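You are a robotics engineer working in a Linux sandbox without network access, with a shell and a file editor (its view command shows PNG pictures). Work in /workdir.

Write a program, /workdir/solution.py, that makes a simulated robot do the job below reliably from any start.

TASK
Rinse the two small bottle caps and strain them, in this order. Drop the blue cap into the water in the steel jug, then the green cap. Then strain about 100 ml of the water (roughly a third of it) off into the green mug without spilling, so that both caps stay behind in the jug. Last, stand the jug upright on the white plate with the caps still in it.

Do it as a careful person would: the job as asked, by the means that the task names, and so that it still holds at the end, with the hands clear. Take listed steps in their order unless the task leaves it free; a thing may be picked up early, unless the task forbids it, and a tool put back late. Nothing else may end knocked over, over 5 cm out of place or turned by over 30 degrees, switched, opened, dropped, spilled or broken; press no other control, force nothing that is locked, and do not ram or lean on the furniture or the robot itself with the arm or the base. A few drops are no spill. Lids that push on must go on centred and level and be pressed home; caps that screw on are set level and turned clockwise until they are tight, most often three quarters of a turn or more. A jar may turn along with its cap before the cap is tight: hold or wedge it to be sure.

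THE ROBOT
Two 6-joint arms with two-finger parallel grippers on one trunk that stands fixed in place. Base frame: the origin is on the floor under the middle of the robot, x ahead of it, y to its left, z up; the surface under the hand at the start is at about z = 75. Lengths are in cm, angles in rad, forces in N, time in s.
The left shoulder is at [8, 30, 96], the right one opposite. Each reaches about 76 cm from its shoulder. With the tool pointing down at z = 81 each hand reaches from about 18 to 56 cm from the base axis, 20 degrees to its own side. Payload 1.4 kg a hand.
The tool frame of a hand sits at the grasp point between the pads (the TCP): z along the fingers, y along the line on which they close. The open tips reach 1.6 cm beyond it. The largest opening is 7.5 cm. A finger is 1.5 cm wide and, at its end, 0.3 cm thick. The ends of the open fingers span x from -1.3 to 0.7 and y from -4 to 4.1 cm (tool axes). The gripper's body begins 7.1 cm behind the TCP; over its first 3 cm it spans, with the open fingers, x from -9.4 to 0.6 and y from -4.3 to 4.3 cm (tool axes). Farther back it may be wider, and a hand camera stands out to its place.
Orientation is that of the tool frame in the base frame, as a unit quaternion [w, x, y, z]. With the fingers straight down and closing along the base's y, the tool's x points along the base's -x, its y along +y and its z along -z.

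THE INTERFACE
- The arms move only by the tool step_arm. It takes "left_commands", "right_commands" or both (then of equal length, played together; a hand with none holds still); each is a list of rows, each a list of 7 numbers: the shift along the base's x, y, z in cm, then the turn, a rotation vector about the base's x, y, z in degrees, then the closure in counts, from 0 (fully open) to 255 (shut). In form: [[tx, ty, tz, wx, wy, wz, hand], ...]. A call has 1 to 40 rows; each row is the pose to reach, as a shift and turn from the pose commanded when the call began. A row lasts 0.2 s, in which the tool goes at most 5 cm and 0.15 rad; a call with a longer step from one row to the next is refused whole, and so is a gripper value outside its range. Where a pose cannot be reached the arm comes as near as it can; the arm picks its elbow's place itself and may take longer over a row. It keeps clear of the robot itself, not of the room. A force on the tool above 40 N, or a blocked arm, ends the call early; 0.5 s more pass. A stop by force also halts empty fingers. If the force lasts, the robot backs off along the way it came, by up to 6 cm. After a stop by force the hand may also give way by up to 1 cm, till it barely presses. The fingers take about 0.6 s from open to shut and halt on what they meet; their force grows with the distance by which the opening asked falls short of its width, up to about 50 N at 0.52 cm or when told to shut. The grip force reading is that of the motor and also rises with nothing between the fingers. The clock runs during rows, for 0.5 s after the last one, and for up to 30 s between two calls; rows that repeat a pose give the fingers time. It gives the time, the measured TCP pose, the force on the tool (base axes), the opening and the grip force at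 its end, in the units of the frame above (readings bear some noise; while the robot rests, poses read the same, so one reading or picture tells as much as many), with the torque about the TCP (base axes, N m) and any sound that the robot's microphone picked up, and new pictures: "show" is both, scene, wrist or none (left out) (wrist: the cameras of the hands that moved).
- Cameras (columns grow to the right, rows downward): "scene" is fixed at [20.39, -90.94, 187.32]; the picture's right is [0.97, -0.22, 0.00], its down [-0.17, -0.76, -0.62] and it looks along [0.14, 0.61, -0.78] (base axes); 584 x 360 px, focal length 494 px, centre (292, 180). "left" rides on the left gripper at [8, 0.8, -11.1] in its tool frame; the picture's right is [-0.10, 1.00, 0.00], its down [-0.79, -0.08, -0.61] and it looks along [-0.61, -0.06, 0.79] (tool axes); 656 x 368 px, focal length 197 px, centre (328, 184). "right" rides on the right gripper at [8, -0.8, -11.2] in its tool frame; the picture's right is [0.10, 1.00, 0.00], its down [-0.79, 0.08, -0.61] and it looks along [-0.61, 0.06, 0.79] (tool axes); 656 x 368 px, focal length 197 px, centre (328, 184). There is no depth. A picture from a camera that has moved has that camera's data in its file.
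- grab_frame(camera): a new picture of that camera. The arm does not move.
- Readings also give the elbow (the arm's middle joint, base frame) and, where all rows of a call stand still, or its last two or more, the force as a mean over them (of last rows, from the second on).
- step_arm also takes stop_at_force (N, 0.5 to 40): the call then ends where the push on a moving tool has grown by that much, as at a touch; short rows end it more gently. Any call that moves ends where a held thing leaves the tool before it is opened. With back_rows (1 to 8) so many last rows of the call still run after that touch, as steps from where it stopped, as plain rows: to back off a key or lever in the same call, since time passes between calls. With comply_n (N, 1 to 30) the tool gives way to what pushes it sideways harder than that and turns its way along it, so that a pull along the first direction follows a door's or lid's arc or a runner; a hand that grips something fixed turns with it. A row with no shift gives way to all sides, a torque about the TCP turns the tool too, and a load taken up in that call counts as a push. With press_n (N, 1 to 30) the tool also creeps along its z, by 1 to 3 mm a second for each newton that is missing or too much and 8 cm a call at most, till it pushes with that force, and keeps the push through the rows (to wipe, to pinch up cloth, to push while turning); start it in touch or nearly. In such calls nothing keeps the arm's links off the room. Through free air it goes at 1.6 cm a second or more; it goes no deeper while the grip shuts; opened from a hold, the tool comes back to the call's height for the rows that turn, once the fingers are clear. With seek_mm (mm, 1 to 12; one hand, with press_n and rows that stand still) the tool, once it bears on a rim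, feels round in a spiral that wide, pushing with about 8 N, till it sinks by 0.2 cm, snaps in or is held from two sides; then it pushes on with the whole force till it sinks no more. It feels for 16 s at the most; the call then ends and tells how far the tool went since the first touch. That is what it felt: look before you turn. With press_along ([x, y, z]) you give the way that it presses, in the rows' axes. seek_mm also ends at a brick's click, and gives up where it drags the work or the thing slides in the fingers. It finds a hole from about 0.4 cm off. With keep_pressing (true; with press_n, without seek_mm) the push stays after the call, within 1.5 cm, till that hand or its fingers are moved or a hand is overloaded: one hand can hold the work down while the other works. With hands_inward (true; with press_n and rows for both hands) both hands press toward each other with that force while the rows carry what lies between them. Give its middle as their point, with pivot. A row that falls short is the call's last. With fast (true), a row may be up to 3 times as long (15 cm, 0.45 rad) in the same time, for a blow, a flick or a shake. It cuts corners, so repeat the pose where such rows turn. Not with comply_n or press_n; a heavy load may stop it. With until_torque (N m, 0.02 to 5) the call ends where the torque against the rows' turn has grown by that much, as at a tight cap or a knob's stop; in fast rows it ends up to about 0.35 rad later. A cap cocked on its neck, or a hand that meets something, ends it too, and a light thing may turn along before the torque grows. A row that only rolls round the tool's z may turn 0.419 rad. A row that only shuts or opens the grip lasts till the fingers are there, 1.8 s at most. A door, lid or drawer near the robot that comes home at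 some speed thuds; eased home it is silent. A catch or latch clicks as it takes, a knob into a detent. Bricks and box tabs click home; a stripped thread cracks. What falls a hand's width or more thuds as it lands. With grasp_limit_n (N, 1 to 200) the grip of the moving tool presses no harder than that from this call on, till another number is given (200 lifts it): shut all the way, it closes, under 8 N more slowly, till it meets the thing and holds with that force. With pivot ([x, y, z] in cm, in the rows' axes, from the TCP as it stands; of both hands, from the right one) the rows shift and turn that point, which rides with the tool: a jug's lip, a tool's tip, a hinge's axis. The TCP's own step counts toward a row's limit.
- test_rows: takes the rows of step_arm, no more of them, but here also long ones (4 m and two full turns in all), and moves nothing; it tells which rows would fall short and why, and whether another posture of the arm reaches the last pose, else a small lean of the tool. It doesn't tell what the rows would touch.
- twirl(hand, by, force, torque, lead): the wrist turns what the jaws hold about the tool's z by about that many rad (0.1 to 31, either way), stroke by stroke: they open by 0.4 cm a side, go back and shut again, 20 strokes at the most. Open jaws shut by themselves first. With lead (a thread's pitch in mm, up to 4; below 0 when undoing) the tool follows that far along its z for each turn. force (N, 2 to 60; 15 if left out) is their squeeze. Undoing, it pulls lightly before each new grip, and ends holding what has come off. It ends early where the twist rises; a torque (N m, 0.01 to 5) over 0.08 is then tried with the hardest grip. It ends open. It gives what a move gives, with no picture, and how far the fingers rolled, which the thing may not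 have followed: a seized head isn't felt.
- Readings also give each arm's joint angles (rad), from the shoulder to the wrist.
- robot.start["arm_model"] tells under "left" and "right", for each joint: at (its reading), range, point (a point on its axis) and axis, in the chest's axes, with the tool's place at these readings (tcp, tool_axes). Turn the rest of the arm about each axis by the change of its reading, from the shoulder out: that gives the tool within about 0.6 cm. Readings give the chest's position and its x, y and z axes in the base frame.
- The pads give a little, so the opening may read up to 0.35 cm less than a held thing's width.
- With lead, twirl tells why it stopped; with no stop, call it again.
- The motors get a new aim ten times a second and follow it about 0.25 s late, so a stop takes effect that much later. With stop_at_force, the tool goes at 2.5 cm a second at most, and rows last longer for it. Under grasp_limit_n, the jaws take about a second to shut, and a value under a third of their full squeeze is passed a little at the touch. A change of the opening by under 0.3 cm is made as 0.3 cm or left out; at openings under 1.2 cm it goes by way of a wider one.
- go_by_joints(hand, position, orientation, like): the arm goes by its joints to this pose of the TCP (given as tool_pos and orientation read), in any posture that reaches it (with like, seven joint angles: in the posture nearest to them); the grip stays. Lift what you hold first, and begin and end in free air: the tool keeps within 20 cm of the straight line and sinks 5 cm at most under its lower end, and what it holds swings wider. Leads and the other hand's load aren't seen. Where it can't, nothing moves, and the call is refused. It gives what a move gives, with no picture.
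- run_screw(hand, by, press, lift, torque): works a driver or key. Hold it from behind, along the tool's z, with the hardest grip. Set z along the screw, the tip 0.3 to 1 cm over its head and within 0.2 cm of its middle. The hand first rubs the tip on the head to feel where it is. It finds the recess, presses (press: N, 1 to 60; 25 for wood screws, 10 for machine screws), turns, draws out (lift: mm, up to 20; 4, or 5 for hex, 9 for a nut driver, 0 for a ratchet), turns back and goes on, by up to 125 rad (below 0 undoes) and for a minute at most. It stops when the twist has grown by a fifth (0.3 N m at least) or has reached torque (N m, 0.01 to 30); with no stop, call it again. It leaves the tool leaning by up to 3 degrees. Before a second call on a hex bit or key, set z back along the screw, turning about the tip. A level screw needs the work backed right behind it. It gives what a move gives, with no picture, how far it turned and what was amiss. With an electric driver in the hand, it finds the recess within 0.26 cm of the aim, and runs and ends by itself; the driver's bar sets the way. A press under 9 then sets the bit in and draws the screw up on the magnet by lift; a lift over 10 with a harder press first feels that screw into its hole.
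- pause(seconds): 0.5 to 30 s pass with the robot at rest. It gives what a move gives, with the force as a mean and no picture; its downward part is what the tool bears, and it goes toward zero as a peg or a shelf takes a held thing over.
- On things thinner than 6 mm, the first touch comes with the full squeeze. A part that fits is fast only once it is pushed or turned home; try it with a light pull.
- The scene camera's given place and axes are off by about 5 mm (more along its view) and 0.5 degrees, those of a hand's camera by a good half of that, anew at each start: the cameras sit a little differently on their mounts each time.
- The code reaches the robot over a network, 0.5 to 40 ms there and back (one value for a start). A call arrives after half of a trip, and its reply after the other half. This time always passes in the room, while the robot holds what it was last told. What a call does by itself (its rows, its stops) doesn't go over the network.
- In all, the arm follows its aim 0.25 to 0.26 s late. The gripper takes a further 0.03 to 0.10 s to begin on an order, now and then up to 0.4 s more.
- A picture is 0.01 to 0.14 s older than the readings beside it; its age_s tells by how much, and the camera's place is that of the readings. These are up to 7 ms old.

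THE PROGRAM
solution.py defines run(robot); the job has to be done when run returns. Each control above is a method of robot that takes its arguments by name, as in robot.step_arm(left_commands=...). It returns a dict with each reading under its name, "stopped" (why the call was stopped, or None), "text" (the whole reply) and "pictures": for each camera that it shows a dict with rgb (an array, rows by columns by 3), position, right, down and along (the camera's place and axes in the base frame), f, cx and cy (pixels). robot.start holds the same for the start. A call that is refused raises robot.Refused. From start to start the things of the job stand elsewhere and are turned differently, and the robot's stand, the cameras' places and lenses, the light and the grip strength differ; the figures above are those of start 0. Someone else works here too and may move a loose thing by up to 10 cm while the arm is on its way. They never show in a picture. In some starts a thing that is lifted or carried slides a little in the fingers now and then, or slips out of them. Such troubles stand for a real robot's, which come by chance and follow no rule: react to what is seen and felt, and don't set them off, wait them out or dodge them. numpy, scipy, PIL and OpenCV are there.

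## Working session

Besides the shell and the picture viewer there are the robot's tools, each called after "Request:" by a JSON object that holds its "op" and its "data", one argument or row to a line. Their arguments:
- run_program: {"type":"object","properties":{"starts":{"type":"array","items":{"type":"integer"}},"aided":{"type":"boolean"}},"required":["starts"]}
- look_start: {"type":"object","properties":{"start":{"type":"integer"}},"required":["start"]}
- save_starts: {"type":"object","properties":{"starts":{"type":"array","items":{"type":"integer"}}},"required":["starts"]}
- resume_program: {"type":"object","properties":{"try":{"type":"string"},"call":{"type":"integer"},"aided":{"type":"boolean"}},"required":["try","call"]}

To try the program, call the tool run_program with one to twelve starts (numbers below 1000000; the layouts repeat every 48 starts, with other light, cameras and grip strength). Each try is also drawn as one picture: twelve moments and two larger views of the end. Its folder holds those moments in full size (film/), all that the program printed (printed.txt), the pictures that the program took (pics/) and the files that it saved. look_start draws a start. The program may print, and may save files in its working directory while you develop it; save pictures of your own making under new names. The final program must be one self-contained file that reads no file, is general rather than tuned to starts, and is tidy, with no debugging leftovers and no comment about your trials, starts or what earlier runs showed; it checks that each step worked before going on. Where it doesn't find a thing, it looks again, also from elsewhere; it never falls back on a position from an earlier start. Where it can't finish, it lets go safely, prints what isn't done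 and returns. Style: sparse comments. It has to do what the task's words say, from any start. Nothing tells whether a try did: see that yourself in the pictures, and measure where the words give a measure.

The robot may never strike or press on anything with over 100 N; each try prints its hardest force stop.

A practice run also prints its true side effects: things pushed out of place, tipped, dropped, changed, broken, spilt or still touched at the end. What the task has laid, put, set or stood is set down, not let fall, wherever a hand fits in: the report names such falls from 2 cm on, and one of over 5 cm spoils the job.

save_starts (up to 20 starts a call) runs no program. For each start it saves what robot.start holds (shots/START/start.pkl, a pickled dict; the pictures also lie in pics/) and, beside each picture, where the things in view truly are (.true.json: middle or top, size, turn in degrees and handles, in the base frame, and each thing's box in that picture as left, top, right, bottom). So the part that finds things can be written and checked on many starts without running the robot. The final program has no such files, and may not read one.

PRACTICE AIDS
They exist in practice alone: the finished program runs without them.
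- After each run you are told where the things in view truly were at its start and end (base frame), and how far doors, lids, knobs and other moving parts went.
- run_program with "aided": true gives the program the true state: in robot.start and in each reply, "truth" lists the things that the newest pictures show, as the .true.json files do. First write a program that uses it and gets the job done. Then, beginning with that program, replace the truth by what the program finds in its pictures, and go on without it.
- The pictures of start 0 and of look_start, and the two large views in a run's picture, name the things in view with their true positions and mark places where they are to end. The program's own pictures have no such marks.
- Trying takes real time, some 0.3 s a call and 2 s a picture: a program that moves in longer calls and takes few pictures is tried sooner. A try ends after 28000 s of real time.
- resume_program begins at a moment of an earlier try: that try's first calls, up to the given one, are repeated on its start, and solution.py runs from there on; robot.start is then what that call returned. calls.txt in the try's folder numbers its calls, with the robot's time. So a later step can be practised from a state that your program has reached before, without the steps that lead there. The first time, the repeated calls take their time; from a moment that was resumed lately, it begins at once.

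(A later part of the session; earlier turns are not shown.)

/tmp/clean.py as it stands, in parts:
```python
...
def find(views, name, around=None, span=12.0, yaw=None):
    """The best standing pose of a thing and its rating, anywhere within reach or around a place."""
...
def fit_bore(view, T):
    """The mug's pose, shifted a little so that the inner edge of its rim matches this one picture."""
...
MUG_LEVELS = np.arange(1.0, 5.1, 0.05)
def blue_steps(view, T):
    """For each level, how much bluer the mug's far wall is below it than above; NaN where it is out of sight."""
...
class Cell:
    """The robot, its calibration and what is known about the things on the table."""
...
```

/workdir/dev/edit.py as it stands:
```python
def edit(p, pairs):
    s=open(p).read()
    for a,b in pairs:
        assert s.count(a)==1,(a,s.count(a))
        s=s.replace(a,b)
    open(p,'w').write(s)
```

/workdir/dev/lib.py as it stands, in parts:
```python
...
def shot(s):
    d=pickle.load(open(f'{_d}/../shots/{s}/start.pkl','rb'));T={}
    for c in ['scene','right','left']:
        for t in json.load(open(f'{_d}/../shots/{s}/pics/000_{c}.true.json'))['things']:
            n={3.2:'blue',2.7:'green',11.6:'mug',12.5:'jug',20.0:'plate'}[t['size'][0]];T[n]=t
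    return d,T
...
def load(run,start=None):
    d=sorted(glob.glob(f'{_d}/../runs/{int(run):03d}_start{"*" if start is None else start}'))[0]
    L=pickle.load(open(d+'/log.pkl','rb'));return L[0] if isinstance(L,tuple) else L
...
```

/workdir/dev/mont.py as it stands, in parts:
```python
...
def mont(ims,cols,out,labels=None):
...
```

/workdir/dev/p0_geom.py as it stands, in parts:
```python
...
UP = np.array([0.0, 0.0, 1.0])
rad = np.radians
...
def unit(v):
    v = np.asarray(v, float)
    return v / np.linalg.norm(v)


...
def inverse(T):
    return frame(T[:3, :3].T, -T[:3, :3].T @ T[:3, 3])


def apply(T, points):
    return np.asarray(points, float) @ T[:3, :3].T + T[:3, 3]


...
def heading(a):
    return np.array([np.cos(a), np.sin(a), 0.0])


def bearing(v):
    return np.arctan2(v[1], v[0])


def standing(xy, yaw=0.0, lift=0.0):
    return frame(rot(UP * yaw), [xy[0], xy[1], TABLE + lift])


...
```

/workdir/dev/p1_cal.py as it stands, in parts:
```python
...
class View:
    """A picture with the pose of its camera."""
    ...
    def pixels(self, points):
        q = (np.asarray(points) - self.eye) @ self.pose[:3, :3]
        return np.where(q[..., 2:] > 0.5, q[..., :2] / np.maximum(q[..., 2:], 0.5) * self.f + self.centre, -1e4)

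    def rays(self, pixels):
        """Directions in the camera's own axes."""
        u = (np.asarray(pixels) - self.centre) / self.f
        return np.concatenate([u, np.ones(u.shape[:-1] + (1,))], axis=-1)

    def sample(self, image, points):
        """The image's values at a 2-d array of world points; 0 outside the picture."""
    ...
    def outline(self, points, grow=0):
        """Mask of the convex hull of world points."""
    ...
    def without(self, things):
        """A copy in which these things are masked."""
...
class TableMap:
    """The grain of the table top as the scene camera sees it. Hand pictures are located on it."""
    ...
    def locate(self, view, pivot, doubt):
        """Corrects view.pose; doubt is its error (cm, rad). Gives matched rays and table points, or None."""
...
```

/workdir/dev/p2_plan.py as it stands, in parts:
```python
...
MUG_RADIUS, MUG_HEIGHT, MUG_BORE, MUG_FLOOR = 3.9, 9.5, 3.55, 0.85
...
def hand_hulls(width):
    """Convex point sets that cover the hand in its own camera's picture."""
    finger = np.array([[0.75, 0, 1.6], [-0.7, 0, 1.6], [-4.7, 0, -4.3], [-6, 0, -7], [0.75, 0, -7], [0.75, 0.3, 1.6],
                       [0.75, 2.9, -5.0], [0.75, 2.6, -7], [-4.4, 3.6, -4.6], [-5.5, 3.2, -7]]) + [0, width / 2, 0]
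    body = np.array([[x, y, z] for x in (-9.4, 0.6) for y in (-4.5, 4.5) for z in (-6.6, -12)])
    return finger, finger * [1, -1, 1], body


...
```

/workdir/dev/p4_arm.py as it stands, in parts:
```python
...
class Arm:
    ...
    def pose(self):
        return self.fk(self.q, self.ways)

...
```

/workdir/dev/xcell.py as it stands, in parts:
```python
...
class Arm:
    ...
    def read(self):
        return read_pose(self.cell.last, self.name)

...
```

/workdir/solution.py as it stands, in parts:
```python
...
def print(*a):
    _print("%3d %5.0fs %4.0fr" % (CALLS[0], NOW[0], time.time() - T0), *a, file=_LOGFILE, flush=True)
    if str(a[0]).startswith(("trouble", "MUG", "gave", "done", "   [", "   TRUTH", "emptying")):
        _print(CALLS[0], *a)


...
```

```bash
cd /workdir; cat > /tmp/e.py <<'E'
import sys;sys.path.insert(0,'dev')
from edit import edit
f='dev/p0_geom.py' if 'def rays' in open('dev/p0_geom.py').read() else 'dev/p1_cal.py'
edit(f,[('''    def rays(self, pixels):
        """Directions in the camera's own axes."""
        u = (np.asarray(pixels) - self.centre) / self.f
        return np.concatenate([u, np.ones(u.shape[:-1] + (1,))], axis=-1)

''','')])
E
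python /tmp/e.py; cat dev/p[0-9]_*.py > solution.py; cat > dev/lint.py <<'E'
import ast,re,collections,builtins,sys
src=open('/workdir/solution.py').read()
t=ast.parse(src)
attrs=collections.Counter(n.attr for n in ast.walk(t) if isinstance(n,ast.Attribute) and isinstance(n.ctx,ast.Load))
loads=collections.Counter(n.id for n in ast.walk(t) if isinstance(n,ast.Name) and isinstance(n.ctx,ast.Load))
for n in ast.walk(t):
    if isinstance(n,(ast.FunctionDef,ast.ClassDef)) and not attrs[n.name]+loads[n.name] and not n.name.startswith('__'): print('unused def',n.name)
    if isinstance(n,ast.Name) and isinstance(n.ctx,ast.Store) and not attrs[n.id]+loads[n.id] and n.id!='_': print('unused name',n.id,n.lineno)
    if isinstance(n,ast.Attribute) and isinstance(n.ctx,ast.Store) and not attrs[n.attr]: print('unused attr',n.attr)
    if isinstance(n,ast.alias) and not loads[(n.asname or n.name)]: print('unused import',n.name)
G={};exec(compile(src,'s','exec'),G)
def check(code):
    import dis
    for i in dis.get_instructions(code):
        if i.opname=='LOAD_GLOBAL' and i.argval not in G and not hasattr(builtins,i.argval): print('undefined',i.argval,code.co_name)
    for c in code.co_consts:
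        if hasattr(c,'co_code'): check(c)
check(compile(src,'s','exec'))
own={n.name for n in ast.walk(t) if isinstance(n,ast.FunctionDef)}|{n.attr for n in ast.walk(t) if isinstance(n,ast.Attribute) and isinstance(n.ctx,ast.Store)}|{n.id for n in ast.walk(t) if isinstance(n,ast.Name) and isinstance(n.ctx,ast.Store)}
print('unknown self attrs',{n.attr for n in ast.walk(t) if isinstance(n,ast.Attribute) and isinstance(n.value,ast.Name) and n.value.id in('self','cell','arm','cap','jug','view') and n.attr not in own})
for i,l in enumerate(src.split('\n'),1):
    if len(l)>120: print(i,len(l),l[:60])
print(len(src.split('\n')), 'truth' in src, 'open(' in src)
E
python dev/lint.py; head -14 solution.py; cp solution.py solution_038.py
```

```text
unused def run
unknown self attrs set()
1897 False False
"""Drops two caps into the jug, strains 100 ml off into the mug and stands the jug on the plate."""
import copy
from collections import namedtuple

import cv2
import numpy as np
from numpy.lib.stride_tricks import sliding_window_view
from scipy.optimize import least_squares
from scipy.spatial.transform import Rotation

TABLE = 75.0
UP = np.array([0.0, 0.0, 1.0])
rad = np.radians
```

Request:
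{"op": "run_program", "data": {
  "starts": [36,37,38,39,40,41,42,43,44,45,46,47],
  "aided": false
}}

```text
start 36: the program ran to its end; ended at 485 s after 238 calls; force stops 0; side effects: none; picture: runs/038_start36/film.png
truly, at the start (base frame, cm): lid middle [37.0, 34.3, 75.6], turned -90.0 degrees; steel milk jug middle [44.3, 20.9, 80.5], turned -156.0 degrees; lid middle [31.0, 13.3, 75.5], turned -90.0 degrees; mug middle [48.7, 3.9, 79.7], turned 63.0 degrees; side plate middle [58.7, 44.7, 76.0], turned -55.0 degrees
truly, at the end (base frame, cm): steel milk jug middle [57.3, 44.2, 81.1], turned -164.0 degrees; mug middle [43.1, 1.5, 79.7], turned 64.0 degrees; side plate middle [58.7, 44.7, 76.0], turned -55.0 degrees
about 103 ml are in the mug
done

start 37: the program ran to its end; ended at 527 s after 272 calls; force stops 0; side effects: none; picture: runs/038_start37/film.png
truly, at the start (base frame, cm): lid middle [37.0, 3.4, 75.6], turned -90.0 degrees; steel milk jug middle [46.2, -11.9, 80.5], turned -63.0 degrees; lid middle [31.0, -17.6, 75.5], turned -90.0 degrees; mug middle [50.3, -34.5, 79.7], turned -110.0 degrees; side plate middle [68.0, 12.5, 76.0], turned -61.0 degrees
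truly, at the end (base frame, cm): steel milk jug middle [65.9, 12.8, 81.1], turned 164.0 degrees; mug middle [55.3, -31.2, 79.7], turned -115.0 degrees; side plate middle [68.0, 12.5, 76.0], turned -61.0 degrees
about 97 ml are in the mug
done

start 38: the program ran to its end; ended at 502 s after 266 calls; force stops 0; side effects: none; picture: runs/038_start38/film.png
truly, at the start (base frame, cm): lid middle [42.0, -4.8, 75.6], turned -90.0 degrees; steel milk jug middle [49.8, -25.0, 80.5], turned -73.0 degrees; lid middle [36.0, -25.8, 75.5], turned -90.0 degrees; mug middle [50.9, -43.7, 79.7], turned -134.0 degrees; side plate middle [75.5, -1.4, 76.0], turned -38.0 degrees
truly, at the end (base frame, cm): steel milk jug middle [74.2, -2.5, 81.1], turned -158.0 degrees; mug middle [50.9, -43.7, 79.7], turned -134.0 degrees; side plate middle [75.5, -1.4, 76.0], turned -38.0 degrees
about 97 ml are in the mug
done

start 39: the program ran to its end; ended at 486 s after 236 calls; force stops 0; side effects: none; picture: runs/038_start39/film.png
truly, at the start (base frame, cm): lid middle [28.0, 20.0, 75.6], turned -90.0 degrees; steel milk jug middle [37.2, 3.7, 80.5], turned -174.0 degrees; lid middle [22.0, -1.0, 75.5], turned -90.0 degrees; mug middle [41.5, -16.6, 79.7], turned -98.0 degrees; side plate middle [57.5, 27.8, 76.0], turned -76.0 degrees
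truly, at the end (base frame, cm): steel milk jug middle [55.7, 27.7, 81.1], turned 177.0 degrees; mug middle [41.5, -16.6, 79.7], turned -98.0 degrees; side plate middle [57.5, 27.8, 76.0], turned -76.0 degrees
about 106 ml are in the mug
done

start 40: the program ran to its end; ended at 526 s after 246 calls; force stops 0; side effects: none; picture: runs/038_start40/film.png
truly, at the start (base frame, cm): lid middle [37.0, 23.4, 75.6], turned -90.0 degrees; steel milk jug middle [47.1, 10.6, 80.5], turned 92.0 degrees; lid middle [31.0, 2.4, 75.5], turned -90.0 degrees; mug middle [50.3, -14.4, 79.7], turned -175.0 degrees; side plate middle [66.4, 26.8, 76.0], turned 87.0 degrees
truly, at the end (base frame, cm): steel milk jug middle [64.6, 27.2, 81.1], turned 178.0 degrees; mug middle [50.3, -14.4, 79.7], turned -175.0 degrees; side plate middle [66.4, 26.8, 76.0], turned 87.0 degrees
about 99 ml are in the mug
done

start 41: the program ran to its end; ended at 493 s after 239 calls; force stops 0; side effects: none; picture: runs/038_start41/film.png
truly, at the start (base frame, cm): lid middle [47.8, 20.0, 75.6], turned -90.0 degrees; steel milk jug middle [59.4, -2.7, 80.5], turned -110.0 degrees; lid middle [41.8, -1.0, 75.5], turned -90.0 degrees; mug middle [60.8, -18.2, 79.7], turned -131.0 degrees; side plate middle [82.2, 24.2, 76.0], turned 26.0 degrees
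truly, at the end (base frame, cm): steel milk jug middle [80.4, 24.9, 81.1], turned 177.0 degrees; mug middle [60.8, -18.2, 79.7], turned -131.0 degrees; side plate middle [82.2, 24.2, 76.0], turned 26.0 degrees
about 99 ml are in the mug
done

start 42: the program ran to its end; ended at 416 s after 199 calls; force stops 0; side effects: none; picture: runs/038_start42/film.png
truly, at the start (base frame, cm): lid middle [32.0, 1.4, 75.6], turned -90.0 degrees; steel milk jug middle [39.7, -18.4, 80.5], turned -3.0 degrees; lid middle [26.0, -19.6, 75.5], turned -90.0 degrees; mug middle [40.3, -28.9, 79.7], turned 179.0 degrees; side plate middle [54.7, 14.5, 76.0], turned -55.0 degrees
truly, at the end (base frame, cm): steel milk jug middle [53.4, 13.2, 81.1], turned -137.0 degrees; mug middle [40.3, -28.9, 79.7], turned 179.0 degrees; side plate middle [54.7, 14.5, 76.0], turned -55.0 degrees
about 105 ml are in the mug
done

start 43: the program ran to its end; ended at 514 s after 254 calls; force stops 0; side effects: none; picture: runs/038_start43/film.png
truly, at the start (base frame, cm): lid middle [42.0, 25.7, 75.6], turned -90.0 degrees; steel milk jug middle [46.7, 12.6, 80.5], turned 158.0 degrees; lid middle [36.0, 4.7, 75.5], turned -90.0 degrees; mug middle [50.0, -16.1, 79.7], turned 174.0 degrees; side plate middle [59.6, 39.7, 76.0], turned -29.0 degrees
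truly, at the end (base frame, cm): steel milk jug middle [57.4, 39.3, 81.1], turned -170.0 degrees; mug middle [50.0, -16.1, 79.7], turned 174.0 degrees; side plate middle [59.6, 39.7, 76.0], turned -29.0 degrees
about 100 ml are in the mug
done

start 44: the program ran to its end; ended at 740 s after 367 calls; force stops 0; side effects: spilled 5 ml or g; something was spilt; picture: runs/038_start44/film.png
truly, at the start (base frame, cm): lid middle [37.0, 26.1, 75.6], turned -90.0 degrees; steel milk jug middle [49.9, 9.2, 80.5], turned 22.0 degrees; lid middle [31.0, 5.1, 75.5], turned -90.0 degrees; mug middle [50.8, -8.0, 79.7], turned -39.0 degrees; side plate middle [60.4, 30.6, 76.0], turned 180.0 degrees
truly, at the end (base frame, cm): steel milk jug middle [58.6, 30.7, 81.1], turned -179.0 degrees; mug middle [50.8, -8.0, 79.7], turned -39.0 degrees; side plate middle [60.4, 30.6, 76.0], turned 180.0 degrees
trouble: the right arm was stopped: stopped in row 8 (right hand): the held thing left the tool; the commanded pose is now the measured one
trouble: the jug has slid in the fingers
about 96 ml are in the mug
trouble: the jug slid as it was lifted
done

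start 45: the program ran to its end; ended at 425 s after 195 calls; force stops 0; side effects: none; picture: runs/038_start45/film.png
truly, at the start (base frame, cm): lid middle [38.3, 10.0, 75.6], turned -90.0 degrees; steel milk jug middle [42.3, -0.7, 80.5], turned 165.0 degrees; lid middle [32.3, -11.0, 75.5], turned -90.0 degrees; mug middle [51.1, -15.4, 79.7], turned -7.0 degrees; side plate middle [66.5, 4.9, 76.0], turned 65.0 degrees
truly, at the end (base frame, cm): steel milk jug middle [64.9, 4.6, 81.1], turned -165.0 degrees; mug middle [51.1, -15.4, 79.7], turned -7.0 degrees; side plate middle [66.5, 4.9, 76.0], turned 65.0 degrees
about 105 ml are in the mug
done

start 46: the program ran to its end; ended at 570 s after 305 calls; force stops 0; side effects: none; picture: runs/038_start46/film.png
truly, at the start (base frame, cm): lid middle [37.0, -4.7, 75.6], turned -90.0 degrees; steel milk jug middle [48.1, -17.2, 80.5], turned 72.0 degrees; lid middle [31.0, -25.7, 75.5], turned -90.0 degrees; mug middle [50.4, -41.2, 79.7], turned 103.0 degrees; side plate middle [55.5, 11.0, 76.0], turned 160.0 degrees
truly, at the end (base frame, cm): steel milk jug middle [54.4, 9.7, 81.1], turned -141.0 degrees; mug middle [50.4, -41.2, 79.7], turned 103.0 degrees; side plate middle [55.5, 11.0, 76.0], turned 160.0 degrees
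trouble: the right arm cannot reach that far
about 103 ml are in the mug
done

start 47: the program ran to its end; ended at 538 s after 269 calls; force stops 0; side effects: none; picture: runs/038_start47/film.png
truly, at the start (base frame, cm): lid middle [41.0, 15.0, 75.6], turned -90.0 degrees; steel milk jug middle [48.0, -1.8, 80.5], turned 96.0 degrees; lid middle [35.0, -6.0, 75.5], turned -90.0 degrees; mug middle [54.1, -26.5, 79.7], turned -3.0 degrees; side plate middle [63.4, 34.2, 76.0], turned 102.0 degrees
truly, at the end (base frame, cm): steel milk jug middle [61.3, 34.3, 81.1], turned -175.0 degrees; mug middle [54.1, -26.5, 79.7], turned -3.0 degrees; side plate middle [63.4, 34.2, 76.0], turned 102.0 degrees
about 105 ml are in the mug
done
```

```bash
cd /workdir; ls runs/038_start36/pics | tail -12; tail -22 runs/038_start36/calls.txt; cat runs/038_start36/pics/$(ls runs/038_start36/pics | grep json | tail -1); cat dev/mont.py
```

```text
251_left.json
251_left.png
253_left.json
253_left.png
254_scene.json
254_scene.png
261_scene.json
261_scene.png
263_left.json
263_left.png
265_left.json
265_left.png
217 440.1 s grab_frame
218 442.7 s step_arm
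219 442.7 s grab_frame
220 445.5 s step_arm
221 445.5 s grab_frame
222 448.1 s step_arm
223 448.1 s grab_frame
224 450.7 s step_arm
225 450.7 s grab_frame
226 450.8 s grab_frame
227 455.9 s step_arm
228 456.9 s step_arm
229 458.4 s step_arm
230 460.8 s step_arm
231 462.1 s step_arm
232 468.1 s step_arm
233 468.2 s grab_frame
234 474.8 s step_arm
235 474.9 s grab_frame
236 477.6 s step_arm
237 477.6 s grab_frame
238 485.1 s step_arm
{"position": [56.53, 45.71, 104.82], "right": [0.9722, -0.2233, 0.0707], "down": [-0.2323, -0.8788, 0.4168], "along": [-0.031, -0.4216, -0.9063], "f": 196.6, "cx": 328.0, "cy": 184.0, "age_s": 0.073}import sys,pickle,numpy as np
from PIL import Image,ImageDraw
def mont(ims,cols,out,labels=None):
    w=max(i.shape[1] for i in ims);h=max(i.shape[0] for i in ims)
    rows=(len(ims)+cols-1)//cols
    M=Image.new('RGB',(w*cols,h*rows))
    d=ImageDraw.Draw(M)
    for k,i in enumerate(ims):
        M.paste(Image.fromarray(i),((k%cols)*w,(k//cols)*h))
        if labels: d.text(((k%cols)*w+3,(k//cols)*h+3),str(labels[k]),fill=(255,255,0))
    M.save(out)
if __name__=='__main__':
    cam=sys.argv[1];a=int(sys.argv[2]);b=int(sys.argv[3])
    ims=[pickle.load(open(f'shots/{s}/start.pkl','rb'))['pictures'][cam]['rgb'] for s in range(a,b)]
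    mont(ims,3,f'dev/m_{cam}_{a}.png',list(range(a,b)))
```

```bash
cd /workdir; cat > dev/t95.py <<'E'
import sys;sys.path.insert(0,'dev')
from lib import *
run=sys.argv[1]; ends=eval(sys.argv[2])
def views(d):
    out=[]
    for f in sorted(glob.glob(d+'/pics/*.png')):
        if 'scene' in f: continue
        p=json.load(open(f[:-4]+'.json'));p['rgb']=np.array(Image.open(f).convert('RGB'));out.append((int(os.path.basename(f).split('_')[0]),View(p)))
    return out
ims=[];lab=[]
for s,(plate,mug) in ends.items():
    V=views(f'runs/{run}_start{s}')
    for n,v in V[-2:][::-1][:2]:
        T,sc=find([v],'jug',np.array([*plate,75.]),8)
        eye=np.linalg.norm(v.eye-T[:3,3]-UP*11); half=int(v.f*5.2/eye)
        im=cv2.getRectSubPix(v.rgb,(2*half,2*half),tuple(map(float,v.pixels(T[:3,3]+UP*10))))
        im=cv2.resize(im,(300,300),interpolation=cv2.INTER_CUBIC); im=np.clip(im/np.percentile(im[100:200,100:200],97)*200,0,255)
        ims.append(im.astype(np.uint8));lab.append(f'{s} pic {n}')
mont(ims,6,'dev/v.png',lab)
E
cat > /tmp/ends.txt <<'E'
{36:((58.7,44.7),(43.1,1.5,64)),37:((68,12.5),(55.3,-31.2,-115)),38:((75.5,-1.4),(50.9,-43.7,-134)),39:((57.5,27.8),(41.5,-16.6,-98)),40:((66.4,26.8),(50.3,-14.4,-175)),41:((82.2,24.2),(60.8,-18.2,-131)),42:((54.7,14.5),(40.3,-28.9,179)),43:((59.6,39.7),(50,-16.1,174)),44:((60.4,30.6),(50.8,-8,-39)),45:((66.5,4.9),(51.1,-15.4,-7)),46:((55.5,11),(50.4,-41.2,103)),47:((63.4,34.2),(54.1,-26.5,-3))}
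E
python dev/t95.py 038 "$(cat /tmp/ends.txt)"
```

```text
(no output)
```

View /workdir/dev/v.png

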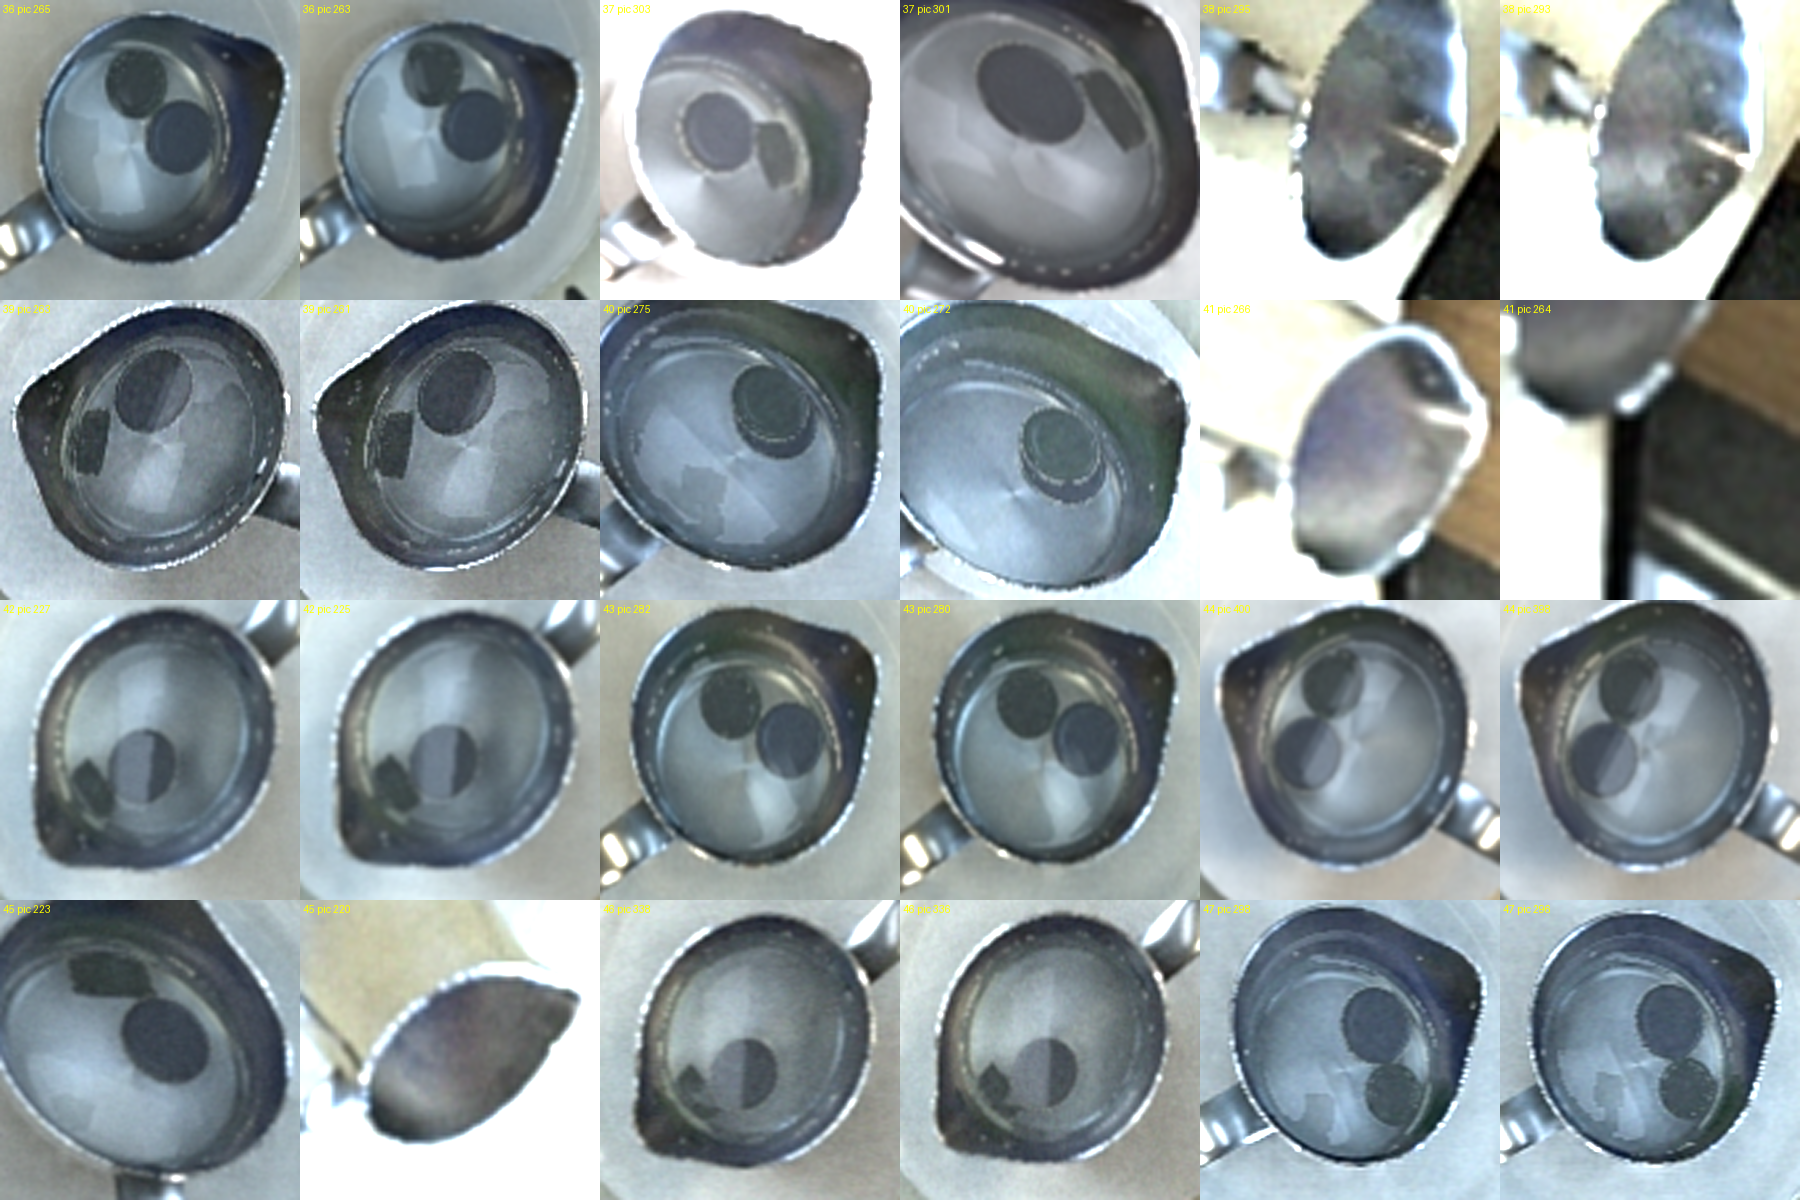

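```bash
cd /workdir; cat > dev/t96.py <<'E'
import sys;sys.path.insert(0,'dev')
from lib import *
run=sys.argv[1]; ends=eval(sys.argv[2])
def views(d):
    out=[]
    for f in sorted(glob.glob(d+'/pics/*.png')):
        if 'scene' in f: continue
        p=json.load(open(f[:-4]+'.json'));p['rgb']=np.array(Image.open(f).convert('RGB'));out.append((int(os.path.basename(f).split('_')[0]),View(p)))
    return out
ims=[];lab=[]
for s,(plate,(x,y,yaw)) in ends.items():
    c=np.array([x,y,75.])-heading(rad(yaw))*1.85
    got=[]
    for n,v in views(f'runs/{run}_start{s}')[::-1]:
        d=v.eye-c-UP*8; sl=np.degrees(np.arccos(unit(d)[2])); u=v.pixels(c+UP*8)
        if 18<np.linalg.norm(d)<34 and 15<sl<45 and 40<u[1]<150 and 130<u[0]<530:
            T,sc=find([v],'mug',c,4,rad(yaw))
            if sc>0.15: got.append((n,v,T))
        if len(got)==2: break
    for n,v,T in got:
        T=fit_bore(v,T); st=np.nan_to_num(blue_steps(v,T)); k=np.argmax(st)
        eye=np.linalg.norm(v.eye-T[:3,3]-UP*9); half=int(v.f*5.0/eye); u=v.pixels(T[:3,3]+UP*9)
        im=cv2.getRectSubPix(v.rgb,(2*half,2*half),tuple(map(float,u)))
        im=cv2.resize(im,(300,300),interpolation=cv2.INTER_CUBIC); im=np.clip(im/np.percentile(im[100:200,100:200],97)*220,0,255).astype(np.uint8)
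        a0=bearing(apply(inverse(T),v.eye))+np.pi
        for ml,col in ((100,(255,0,0)),):
            P=np.array([heading(a0+a)*MUG_BORE+UP*(MUG_FLOOR+ml/39.6) for a in np.linspace(-1,1,9)])
            for w in (v.pixels(apply(T,P))-u+half)*150/half: cv2.circle(im,tuple(int(a) for a in w),1,col,-1)
        ims.append(im);lab.append(f'{s} pic {n}: {39.6*(MUG_LEVELS[k]-MUG_FLOOR):.0f} ml')
print(lab)
mont(ims,6,'dev/v.png',lab)
E
python dev/t96.py 038 "$(cat /tmp/ends.txt)"
```

```text
['36 pic 205: 107 ml', '36 pic 203: 95 ml', '37 pic 267: 123 ml', '37 pic 265: 77 ml', '38 pic 258: 117 ml', '38 pic 256: 97 ml', '39 pic 214: 119 ml', '39 pic 212: 77 ml', '40 pic 219: 105 ml', '40 pic 217: 125 ml', '41 pic 201: 147 ml', '41 pic 198: 160 ml', '42 pic 201: 111 ml', '42 pic 199: 107 ml', '43 pic 223: 50 ml', '43 pic 221: 77 ml', '44 pic 346: 87 ml', '44 pic 321: 95 ml', '45 pic 190: 105 ml', '45 pic 187: 93 ml', '46 pic 305: 105 ml', '46 pic 303: 109 ml', '47 pic 260: 105 ml', '47 pic 258: 111 ml']
```

View /workdir/dev/v.png

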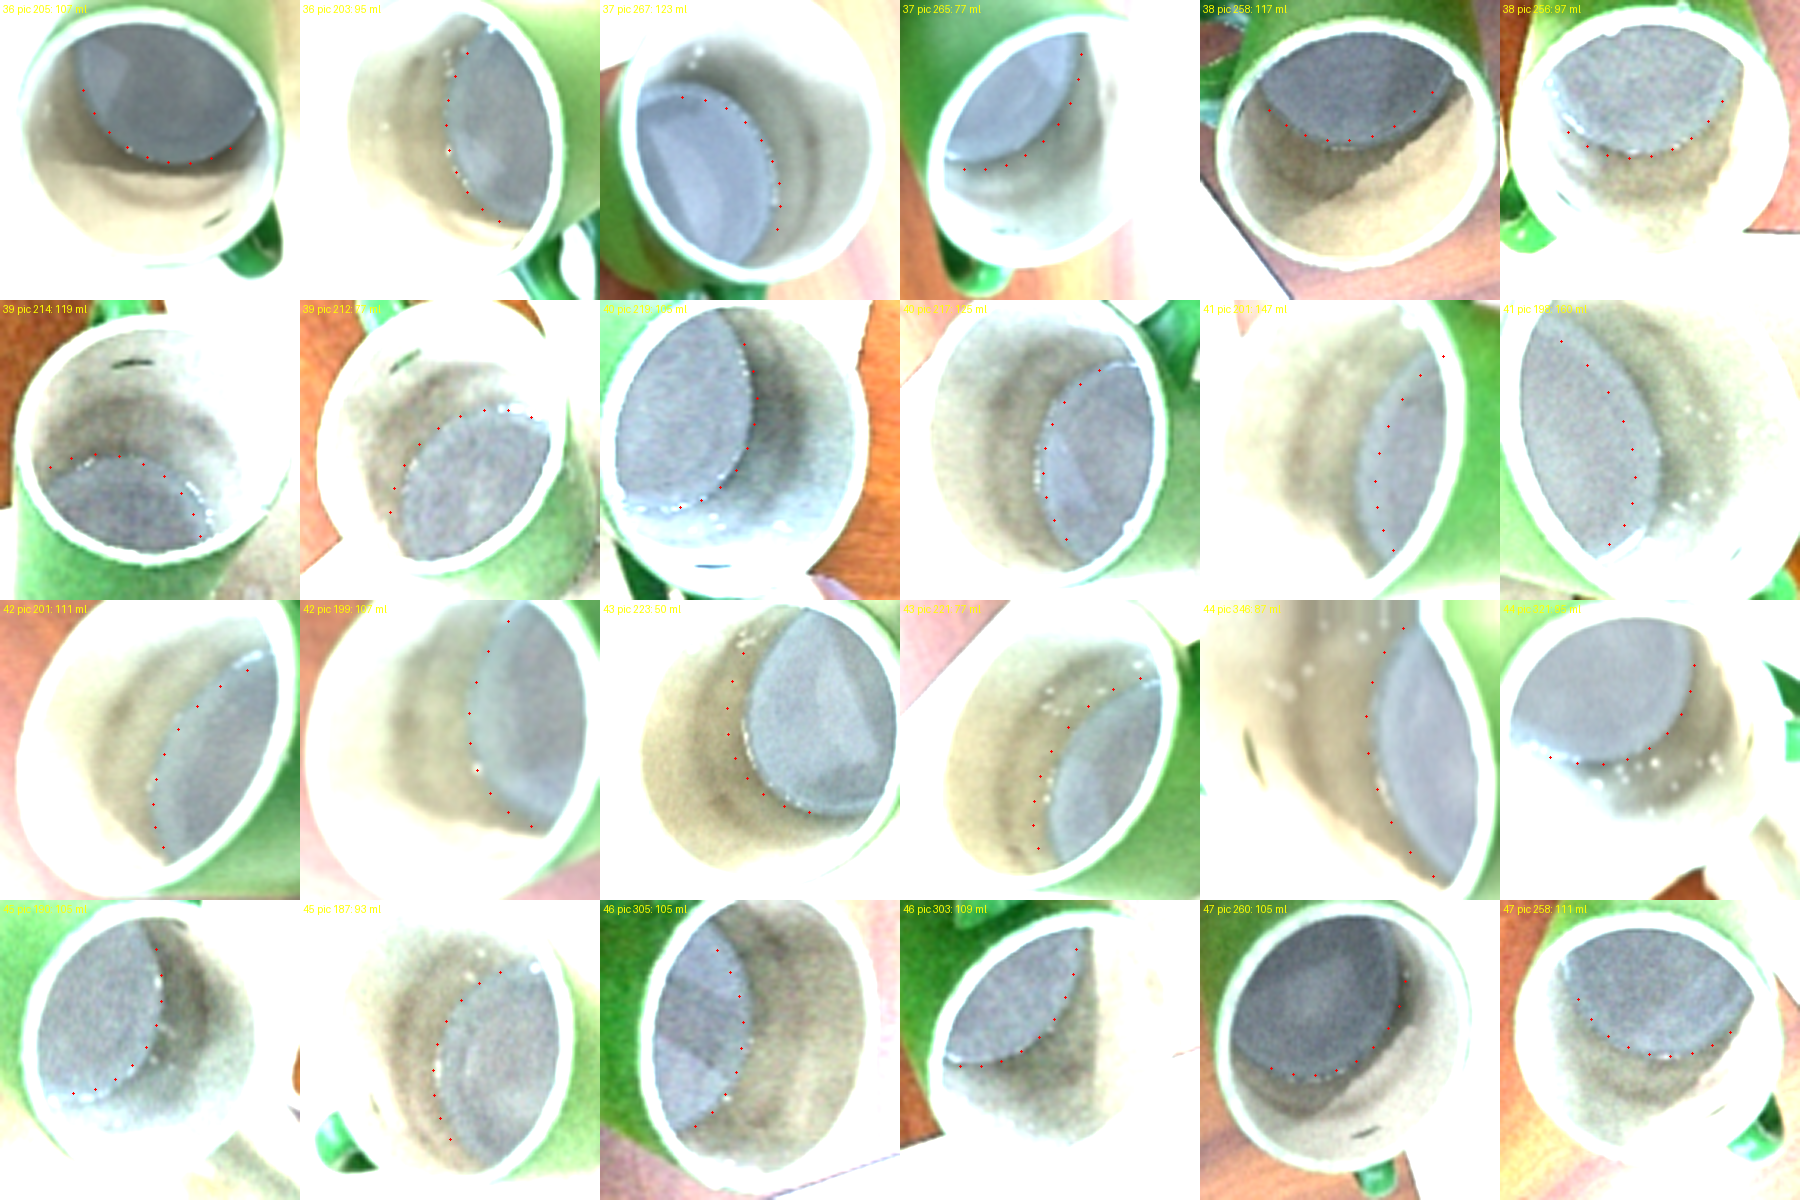

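```bash
cd /workdir; cat > dev/t97.py <<'E'
import sys;sys.path.insert(0,'dev')
from lib import *
run=sys.argv[1]; ends=eval(sys.argv[2]); sel=eval(sys.argv[3])
def views(d,scene=False):
    out=[]
    for f in sorted(glob.glob(d+'/pics/*.png')):
        if ('scene' in f)!=scene: continue
        p=json.load(open(f[:-4]+'.json'));p['rgb']=np.array(Image.open(f).convert('RGB'));out.append((int(os.path.basename(f).split('_')[0]),View(p),os.path.basename(f)))
    return out
class R: pass
r=R(); r.start=shot(0)[0]; cell=Cell(r)
for s in sel:
    plate,(x,y,yaw)=ends[s]
    d=f'runs/{run}_start{s}'
    S=[v for n,v,_ in views(d,True) if n>0][:2]; S[0].rgb=(S[0].rgb+S[1].rgb)/2; M=TableMap(S[0])
    c=np.array([x,y,75.])-heading(rad(yaw))*1.85
    out=[];curves=[]
    for n,v,name in views(d)[::-1]:
        dd=v.eye-c-UP*8; sl=np.degrees(np.arccos(unit(dd)[2])); u=v.pixels(c+UP*8)
        if 18<np.linalg.norm(dd)<34 and 15<sl<45 and 40<u[1]<150 and 130<u[0]<530:
            tool=v.pose@inverse(cell.arms['left' if 'left' in name else 'right'].given_mount)
            for hull in hand_hulls(7.5): v.free&=1-v.outline(apply(tool,hull),5)
            b=v.without({'mug':standing(c,rad(yaw))}); ok=M.locate(b,tool[:3,3],(1.2,0.06)); v.pose=b.pose
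            T,sc=find([v],'mug',c,4,rad(yaw)); st=np.nan_to_num(blue_steps(v,T))
            out.append('pic %d located %s %.0f ml'%(n,ok and len(ok[0]),39.6*(MUG_LEVELS[np.argmax(st)]-MUG_FLOOR)))
            if len(out)==2: break
    print(s,out,flush=True)
E
(OMP_NUM_THREADS=1 python dev/t97.py 038 "$(cat /tmp/ends.txt)" "range(36,42)" > /tmp/a0.txt 2>&1 & OMP_NUM_THREADS=1 python dev/t97.py 038 "$(cat /tmp/ends.txt)" "range(42,48)" > /tmp/a1.txt 2>&1; wait); cat /tmp/a0.txt /tmp/a1.txt; grep -h -i "spill" runs/0{1,2}[0-9]_*/printed.txt | head -3; grep -l "emptying" runs/*/printed.txt
```

```text
36 ['pic 205 located 403 105 ml', 'pic 203 located 187 103 ml']
37 ['pic 267 located 165 95 ml', 'pic 265 located 178 97 ml']
38 ['pic 258 located 233 97 ml', 'pic 256 located 234 97 ml']
39 ['pic 214 located 103 115 ml', 'pic 212 located 67 103 ml']
40 ['pic 219 located 62 121 ml', 'pic 217 located 103 99 ml']
41 ['pic 201 located 157 97 ml', 'pic 198 located 31 101 ml']
42 ['pic 201 located 108 105 ml', 'pic 199 located 158 107 ml']
43 ['pic 223 located 123 97 ml', 'pic 221 located 99 101 ml']
44 ['pic 346 located 368 81 ml', 'pic 321 located 108 89 ml']
45 ['pic 190 located 84 107 ml', 'pic 187 located 128 105 ml']
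46 ['pic 305 located 206 99 ml', 'pic 303 located 191 107 ml']
47 ['pic 260 located 195 105 ml', 'pic 258 located 102 103 ml']
runs/016_start9/printed.txt
runs/017_start2/printed.txt
runs/018_start9/printed.txt
```

```bash
cd /workdir; cat > dev/t98.py <<'E'
import sys;sys.path.insert(0,'dev')
from lib import *
ims=[];lab=[]
for s,lo in ((38,258),(41,201)):
    for f in sorted(glob.glob(f'runs/038_start{s}/pics/*.png')):
        n=int(os.path.basename(f).split('_')[0])
        if 'scene' in f or n<=lo: continue
        p=json.load(open(f[:-4]+'.json'))
        if p['along'][2]<-0.75:
            ims.append(np.clip(np.array(Image.open(f).convert('RGB'))*1.8,0,255).astype(np.uint8));lab.append(f'{s} {n}')
print(lab); mont(ims,3,'dev/v.png',lab)
E
python dev/t98.py; grep -v "^$" runs/038_start44/calls.txt | awk '{printf "%s:%s%s ", $1,$2,substr($4,1,1)} END{print ""}' | cut -c900-3000; ls runs/038_start44/pics | grep png | tr '\n' ' '; echo; head -c 600 runs/038_start44/calls.txt
```

```text
['38 261', '41 221']
.5g 96:228.5g 97:230.6s 98:231.5s 99:232.8s 100:236.1s 101:237.1s 102:237.1g 103:239.6s 104:239.6g 105:242.8s 106:243.7s 107:243.7g 108:243.7g 109:248.9s 110:250.0s 111:251.3s 112:253.7s 113:255.0s 114:255.0g 115:258.1s 116:258.1g 117:265.8s 118:267.2s 119:275.3s 120:276.8s 121:276.9g 122:276.9g 123:279.1s 124:280.0s 125:281.5s 126:284.8s 127:285.7s 128:285.8g 129:285.9g 130:288.8s 131:288.8g 132:291.4s 133:291.4g 134:293.9s 135:293.9g 136:295.6s 137:296.6s 138:296.6g 139:296.6g 140:296.6g 141:300.5s 142:300.5g 143:302.3s 144:302.3g 145:302.3g 146:307.6s 147:307.6g 148:309.3s 149:312.3p 150:312.3g 151:314.9s 152:318.0s 153:318.0g 154:321.0s 155:321.0g 156:328.3s 157:328.3g 158:336.9s 159:336.9g 160:338.0g 161:345.8s 162:347.7s 163:347.9g 164:351.1s 165:352.0s 166:352.0g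 167:357.9s 168:359.1s 169:361.2s 170:363.7s 171:365.0s 172:365.0g 173:373.7s 174:373.7g 175:377.0s 176:384.1s 177:385.7s 178:386.6s 179:386.6g 180:386.6g 181:388.9s 182:390.4s 183:393.7s 184:394.6s 185:394.6g 186:394.8g 187:398.9s 188:400.1s 189:401.6s 190:403.9s 191:405.2s 192:411.1s 193:417.2s 194:417.2g 195:418.1g 196:422.8s 197:422.8g 198:426.7s 199:426.7g 200:429.8s 201:437.4s 202:438.9s 203:439.8s 204:440.7s 205:440.7g 206:440.8g 207:443.0s 208:443.9s 209:445.4s 210:448.7s 211:449.6s 212:449.7g 213:449.8g 214:452.3s 215:453.6s 216:455.0s 217:455.9s 218:456.8s 219:456.8g 220:456.8g 221:456.8g 222:458.8s 223:459.0g 224:461.2s 225:462.1s 226:463.2s 227:464.1s 228:464.1g 229:471.1s 230:473.2s 231:474.5s 232:476.8s 233:478.1s 234:479.1s 235:485.4s 236:491.4s 237:491.4g 238:492.5g 239:497.2s 240:497.2g 241:500.8s 242:505.5s 243:510.1s 244:511.6s 245:512.5s 246:513.4s 247:514.3s 248:515.2s 249:515.2g 250:515.3g 251:517.3s 252:518.2s 253:519.1s 254:521.0s 255:524.4s 256:525.3s 257:526.2s 258:527.1s 259:527.1g 260:527.2g 261:529.0s 262:529.0g 263:529.0g 264:529.0g 265:533.9s 266:533.9g 267:535.7s 268:535.7g 269:535.7g 270:539.0s 271:539.0g 272:540.7s 273:541.6s 274:542.7s 275:543.6s 276:544.5s 277:547.5p 278:547.5g 279:550.1s 280:553.6s 281:553.6g 282:556.5s 283:556.6g 284:563.7s 285:563.8g 286:573.0s 
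000_left.png 000_right.png 000_scene.png 006_scene.png 007_scene.png 010_left.png 013_left.png 015_left.png 018_left.png 020_left.png 023_left.png 026_left.png 029_left.png 034_right.png 037_right.png 040_right.png 043_right.png 045_right.png 048_right.png 051_right.png 054_right.png 057_scene.png 058_scene.png 061_scene.png 062_left.png 064_left.png 070_scene.png 072_left.png 080_left.png 081_scene.png 084_scene.png 085_left.png 087_left.png 094_scene.png 096_left.png 104_left.png 108_right.png 109_scene.png 113_left.png 117_scene.png 118_left.png 124_left.png 126_left.png 130_left.png 131_scene.png 137_scene.png 139_left.png 145_scene.png 146_right.png 152_right.png 153_right.png 155_right.png 157_right.png 160_right.png 163_right.png 164_right.png 165_scene.png 167_right.png 169_right.png 170_scene.png 172_right.png 175_right.png 178_right.png 181_right.png 183_left.png 185_left.png 186_right.png 190_right.png 193_right.png 200_scene.png 202_right.png 208_scene.png 209_right.png 214_right.png 215_right.png 224_right.png 225_scene.png 227_right.png 229_right.png 236_scene.png 237_right.png 243_right.png 244_right.png 250_right.png 251_right.png 252_right.png 254_right.png 260_right.png 270_right.png 271_scene.png 273_right.png 282_scene.png 283_right.png 292_right.png 293_right.png 295_right.png 296_right.png 297_scene.png 299_right.png 301_right.png 302_scene.png 304_right.png 311_right.png 314_right.png 316_right.png 318_left.png 321_left.png 322_scene.png 324_right.png 326_right.png 328_right.png 330_right.png 332_right.png 334_right.png 336_right.png 337_scene.png 343_scene.png 346_left.png 350_scene.png 351_left.png 358_left.png 367_scene.png 369_left.png 373_scene.png 374_left.png 379_left.png 380_left.png 382_left.png 384_left.png 388_left.png 389_scene.png 396_scene.png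 398_left.png 400_left.png 
1 1.8 s step_arm
2 3.5 s step_arm
3 7.2 s step_arm
4 11.0 s step_arm
5 11.0 s grab_frame
6 11.0 s grab_frame
7 17.1 s step_arm
8 17.1 s grab_frame
9 25.0 s step_arm
10 25.0 s grab_frame
11 29.9 s step_arm
12 29.9 s grab_frame
13 36.9 s step_arm
14 36.9 s grab_frame
15 40.9 s step_arm
16 40.9 s grab_frame
17 46.0 s step_arm
18 46.0 s grab_frame
19 51.9 s step_arm
20 51.9 s grab_frame
21 58.3 s step_arm
22 58.3 s grab_frame
23 64.4 s step_arm
24 69.7 s step_arm
25 69.7 s grab_frame
26 77.7 s step_arm
27 77.7 s grab_frame
28 82.7 s step_arm
29 82.7 s grab_frame
30 89.6 s step_arm
31 89.6 s grab_f
```

View /workdir/dev/v.png

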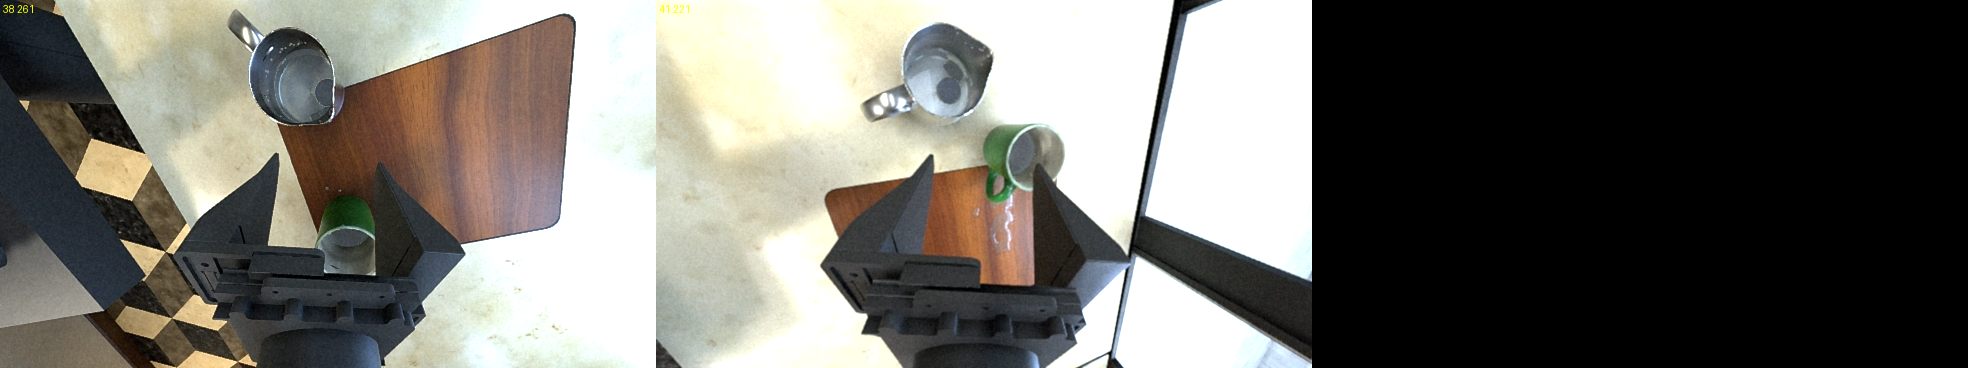

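```bash
cd /workdir; python - <<'E'
import sys;sys.path.insert(0,'dev')
from lib import *
def im(s,n): return np.array(Image.open(glob.glob(f'runs/038_start{s}/pics/{n:03d}_*.png')[0]).convert('RGB'))
a=im(38,261)[50:140,250:410]; a=np.clip(cv2.resize(a,(656,368),interpolation=cv2.INTER_CUBIC)*2.6,0,255).astype(np.uint8)
ims=[a];lab=['38 261 zoom']
for n in (186,190,193,200,208,209,214,215,224,225,227):
    ims.append(np.clip(im(44,n)*1.4,0,255).astype(np.uint8));lab.append(f'44 {n}')
mont(ims,3,'dev/v.png',lab)
E
```

```text
(no output)
```

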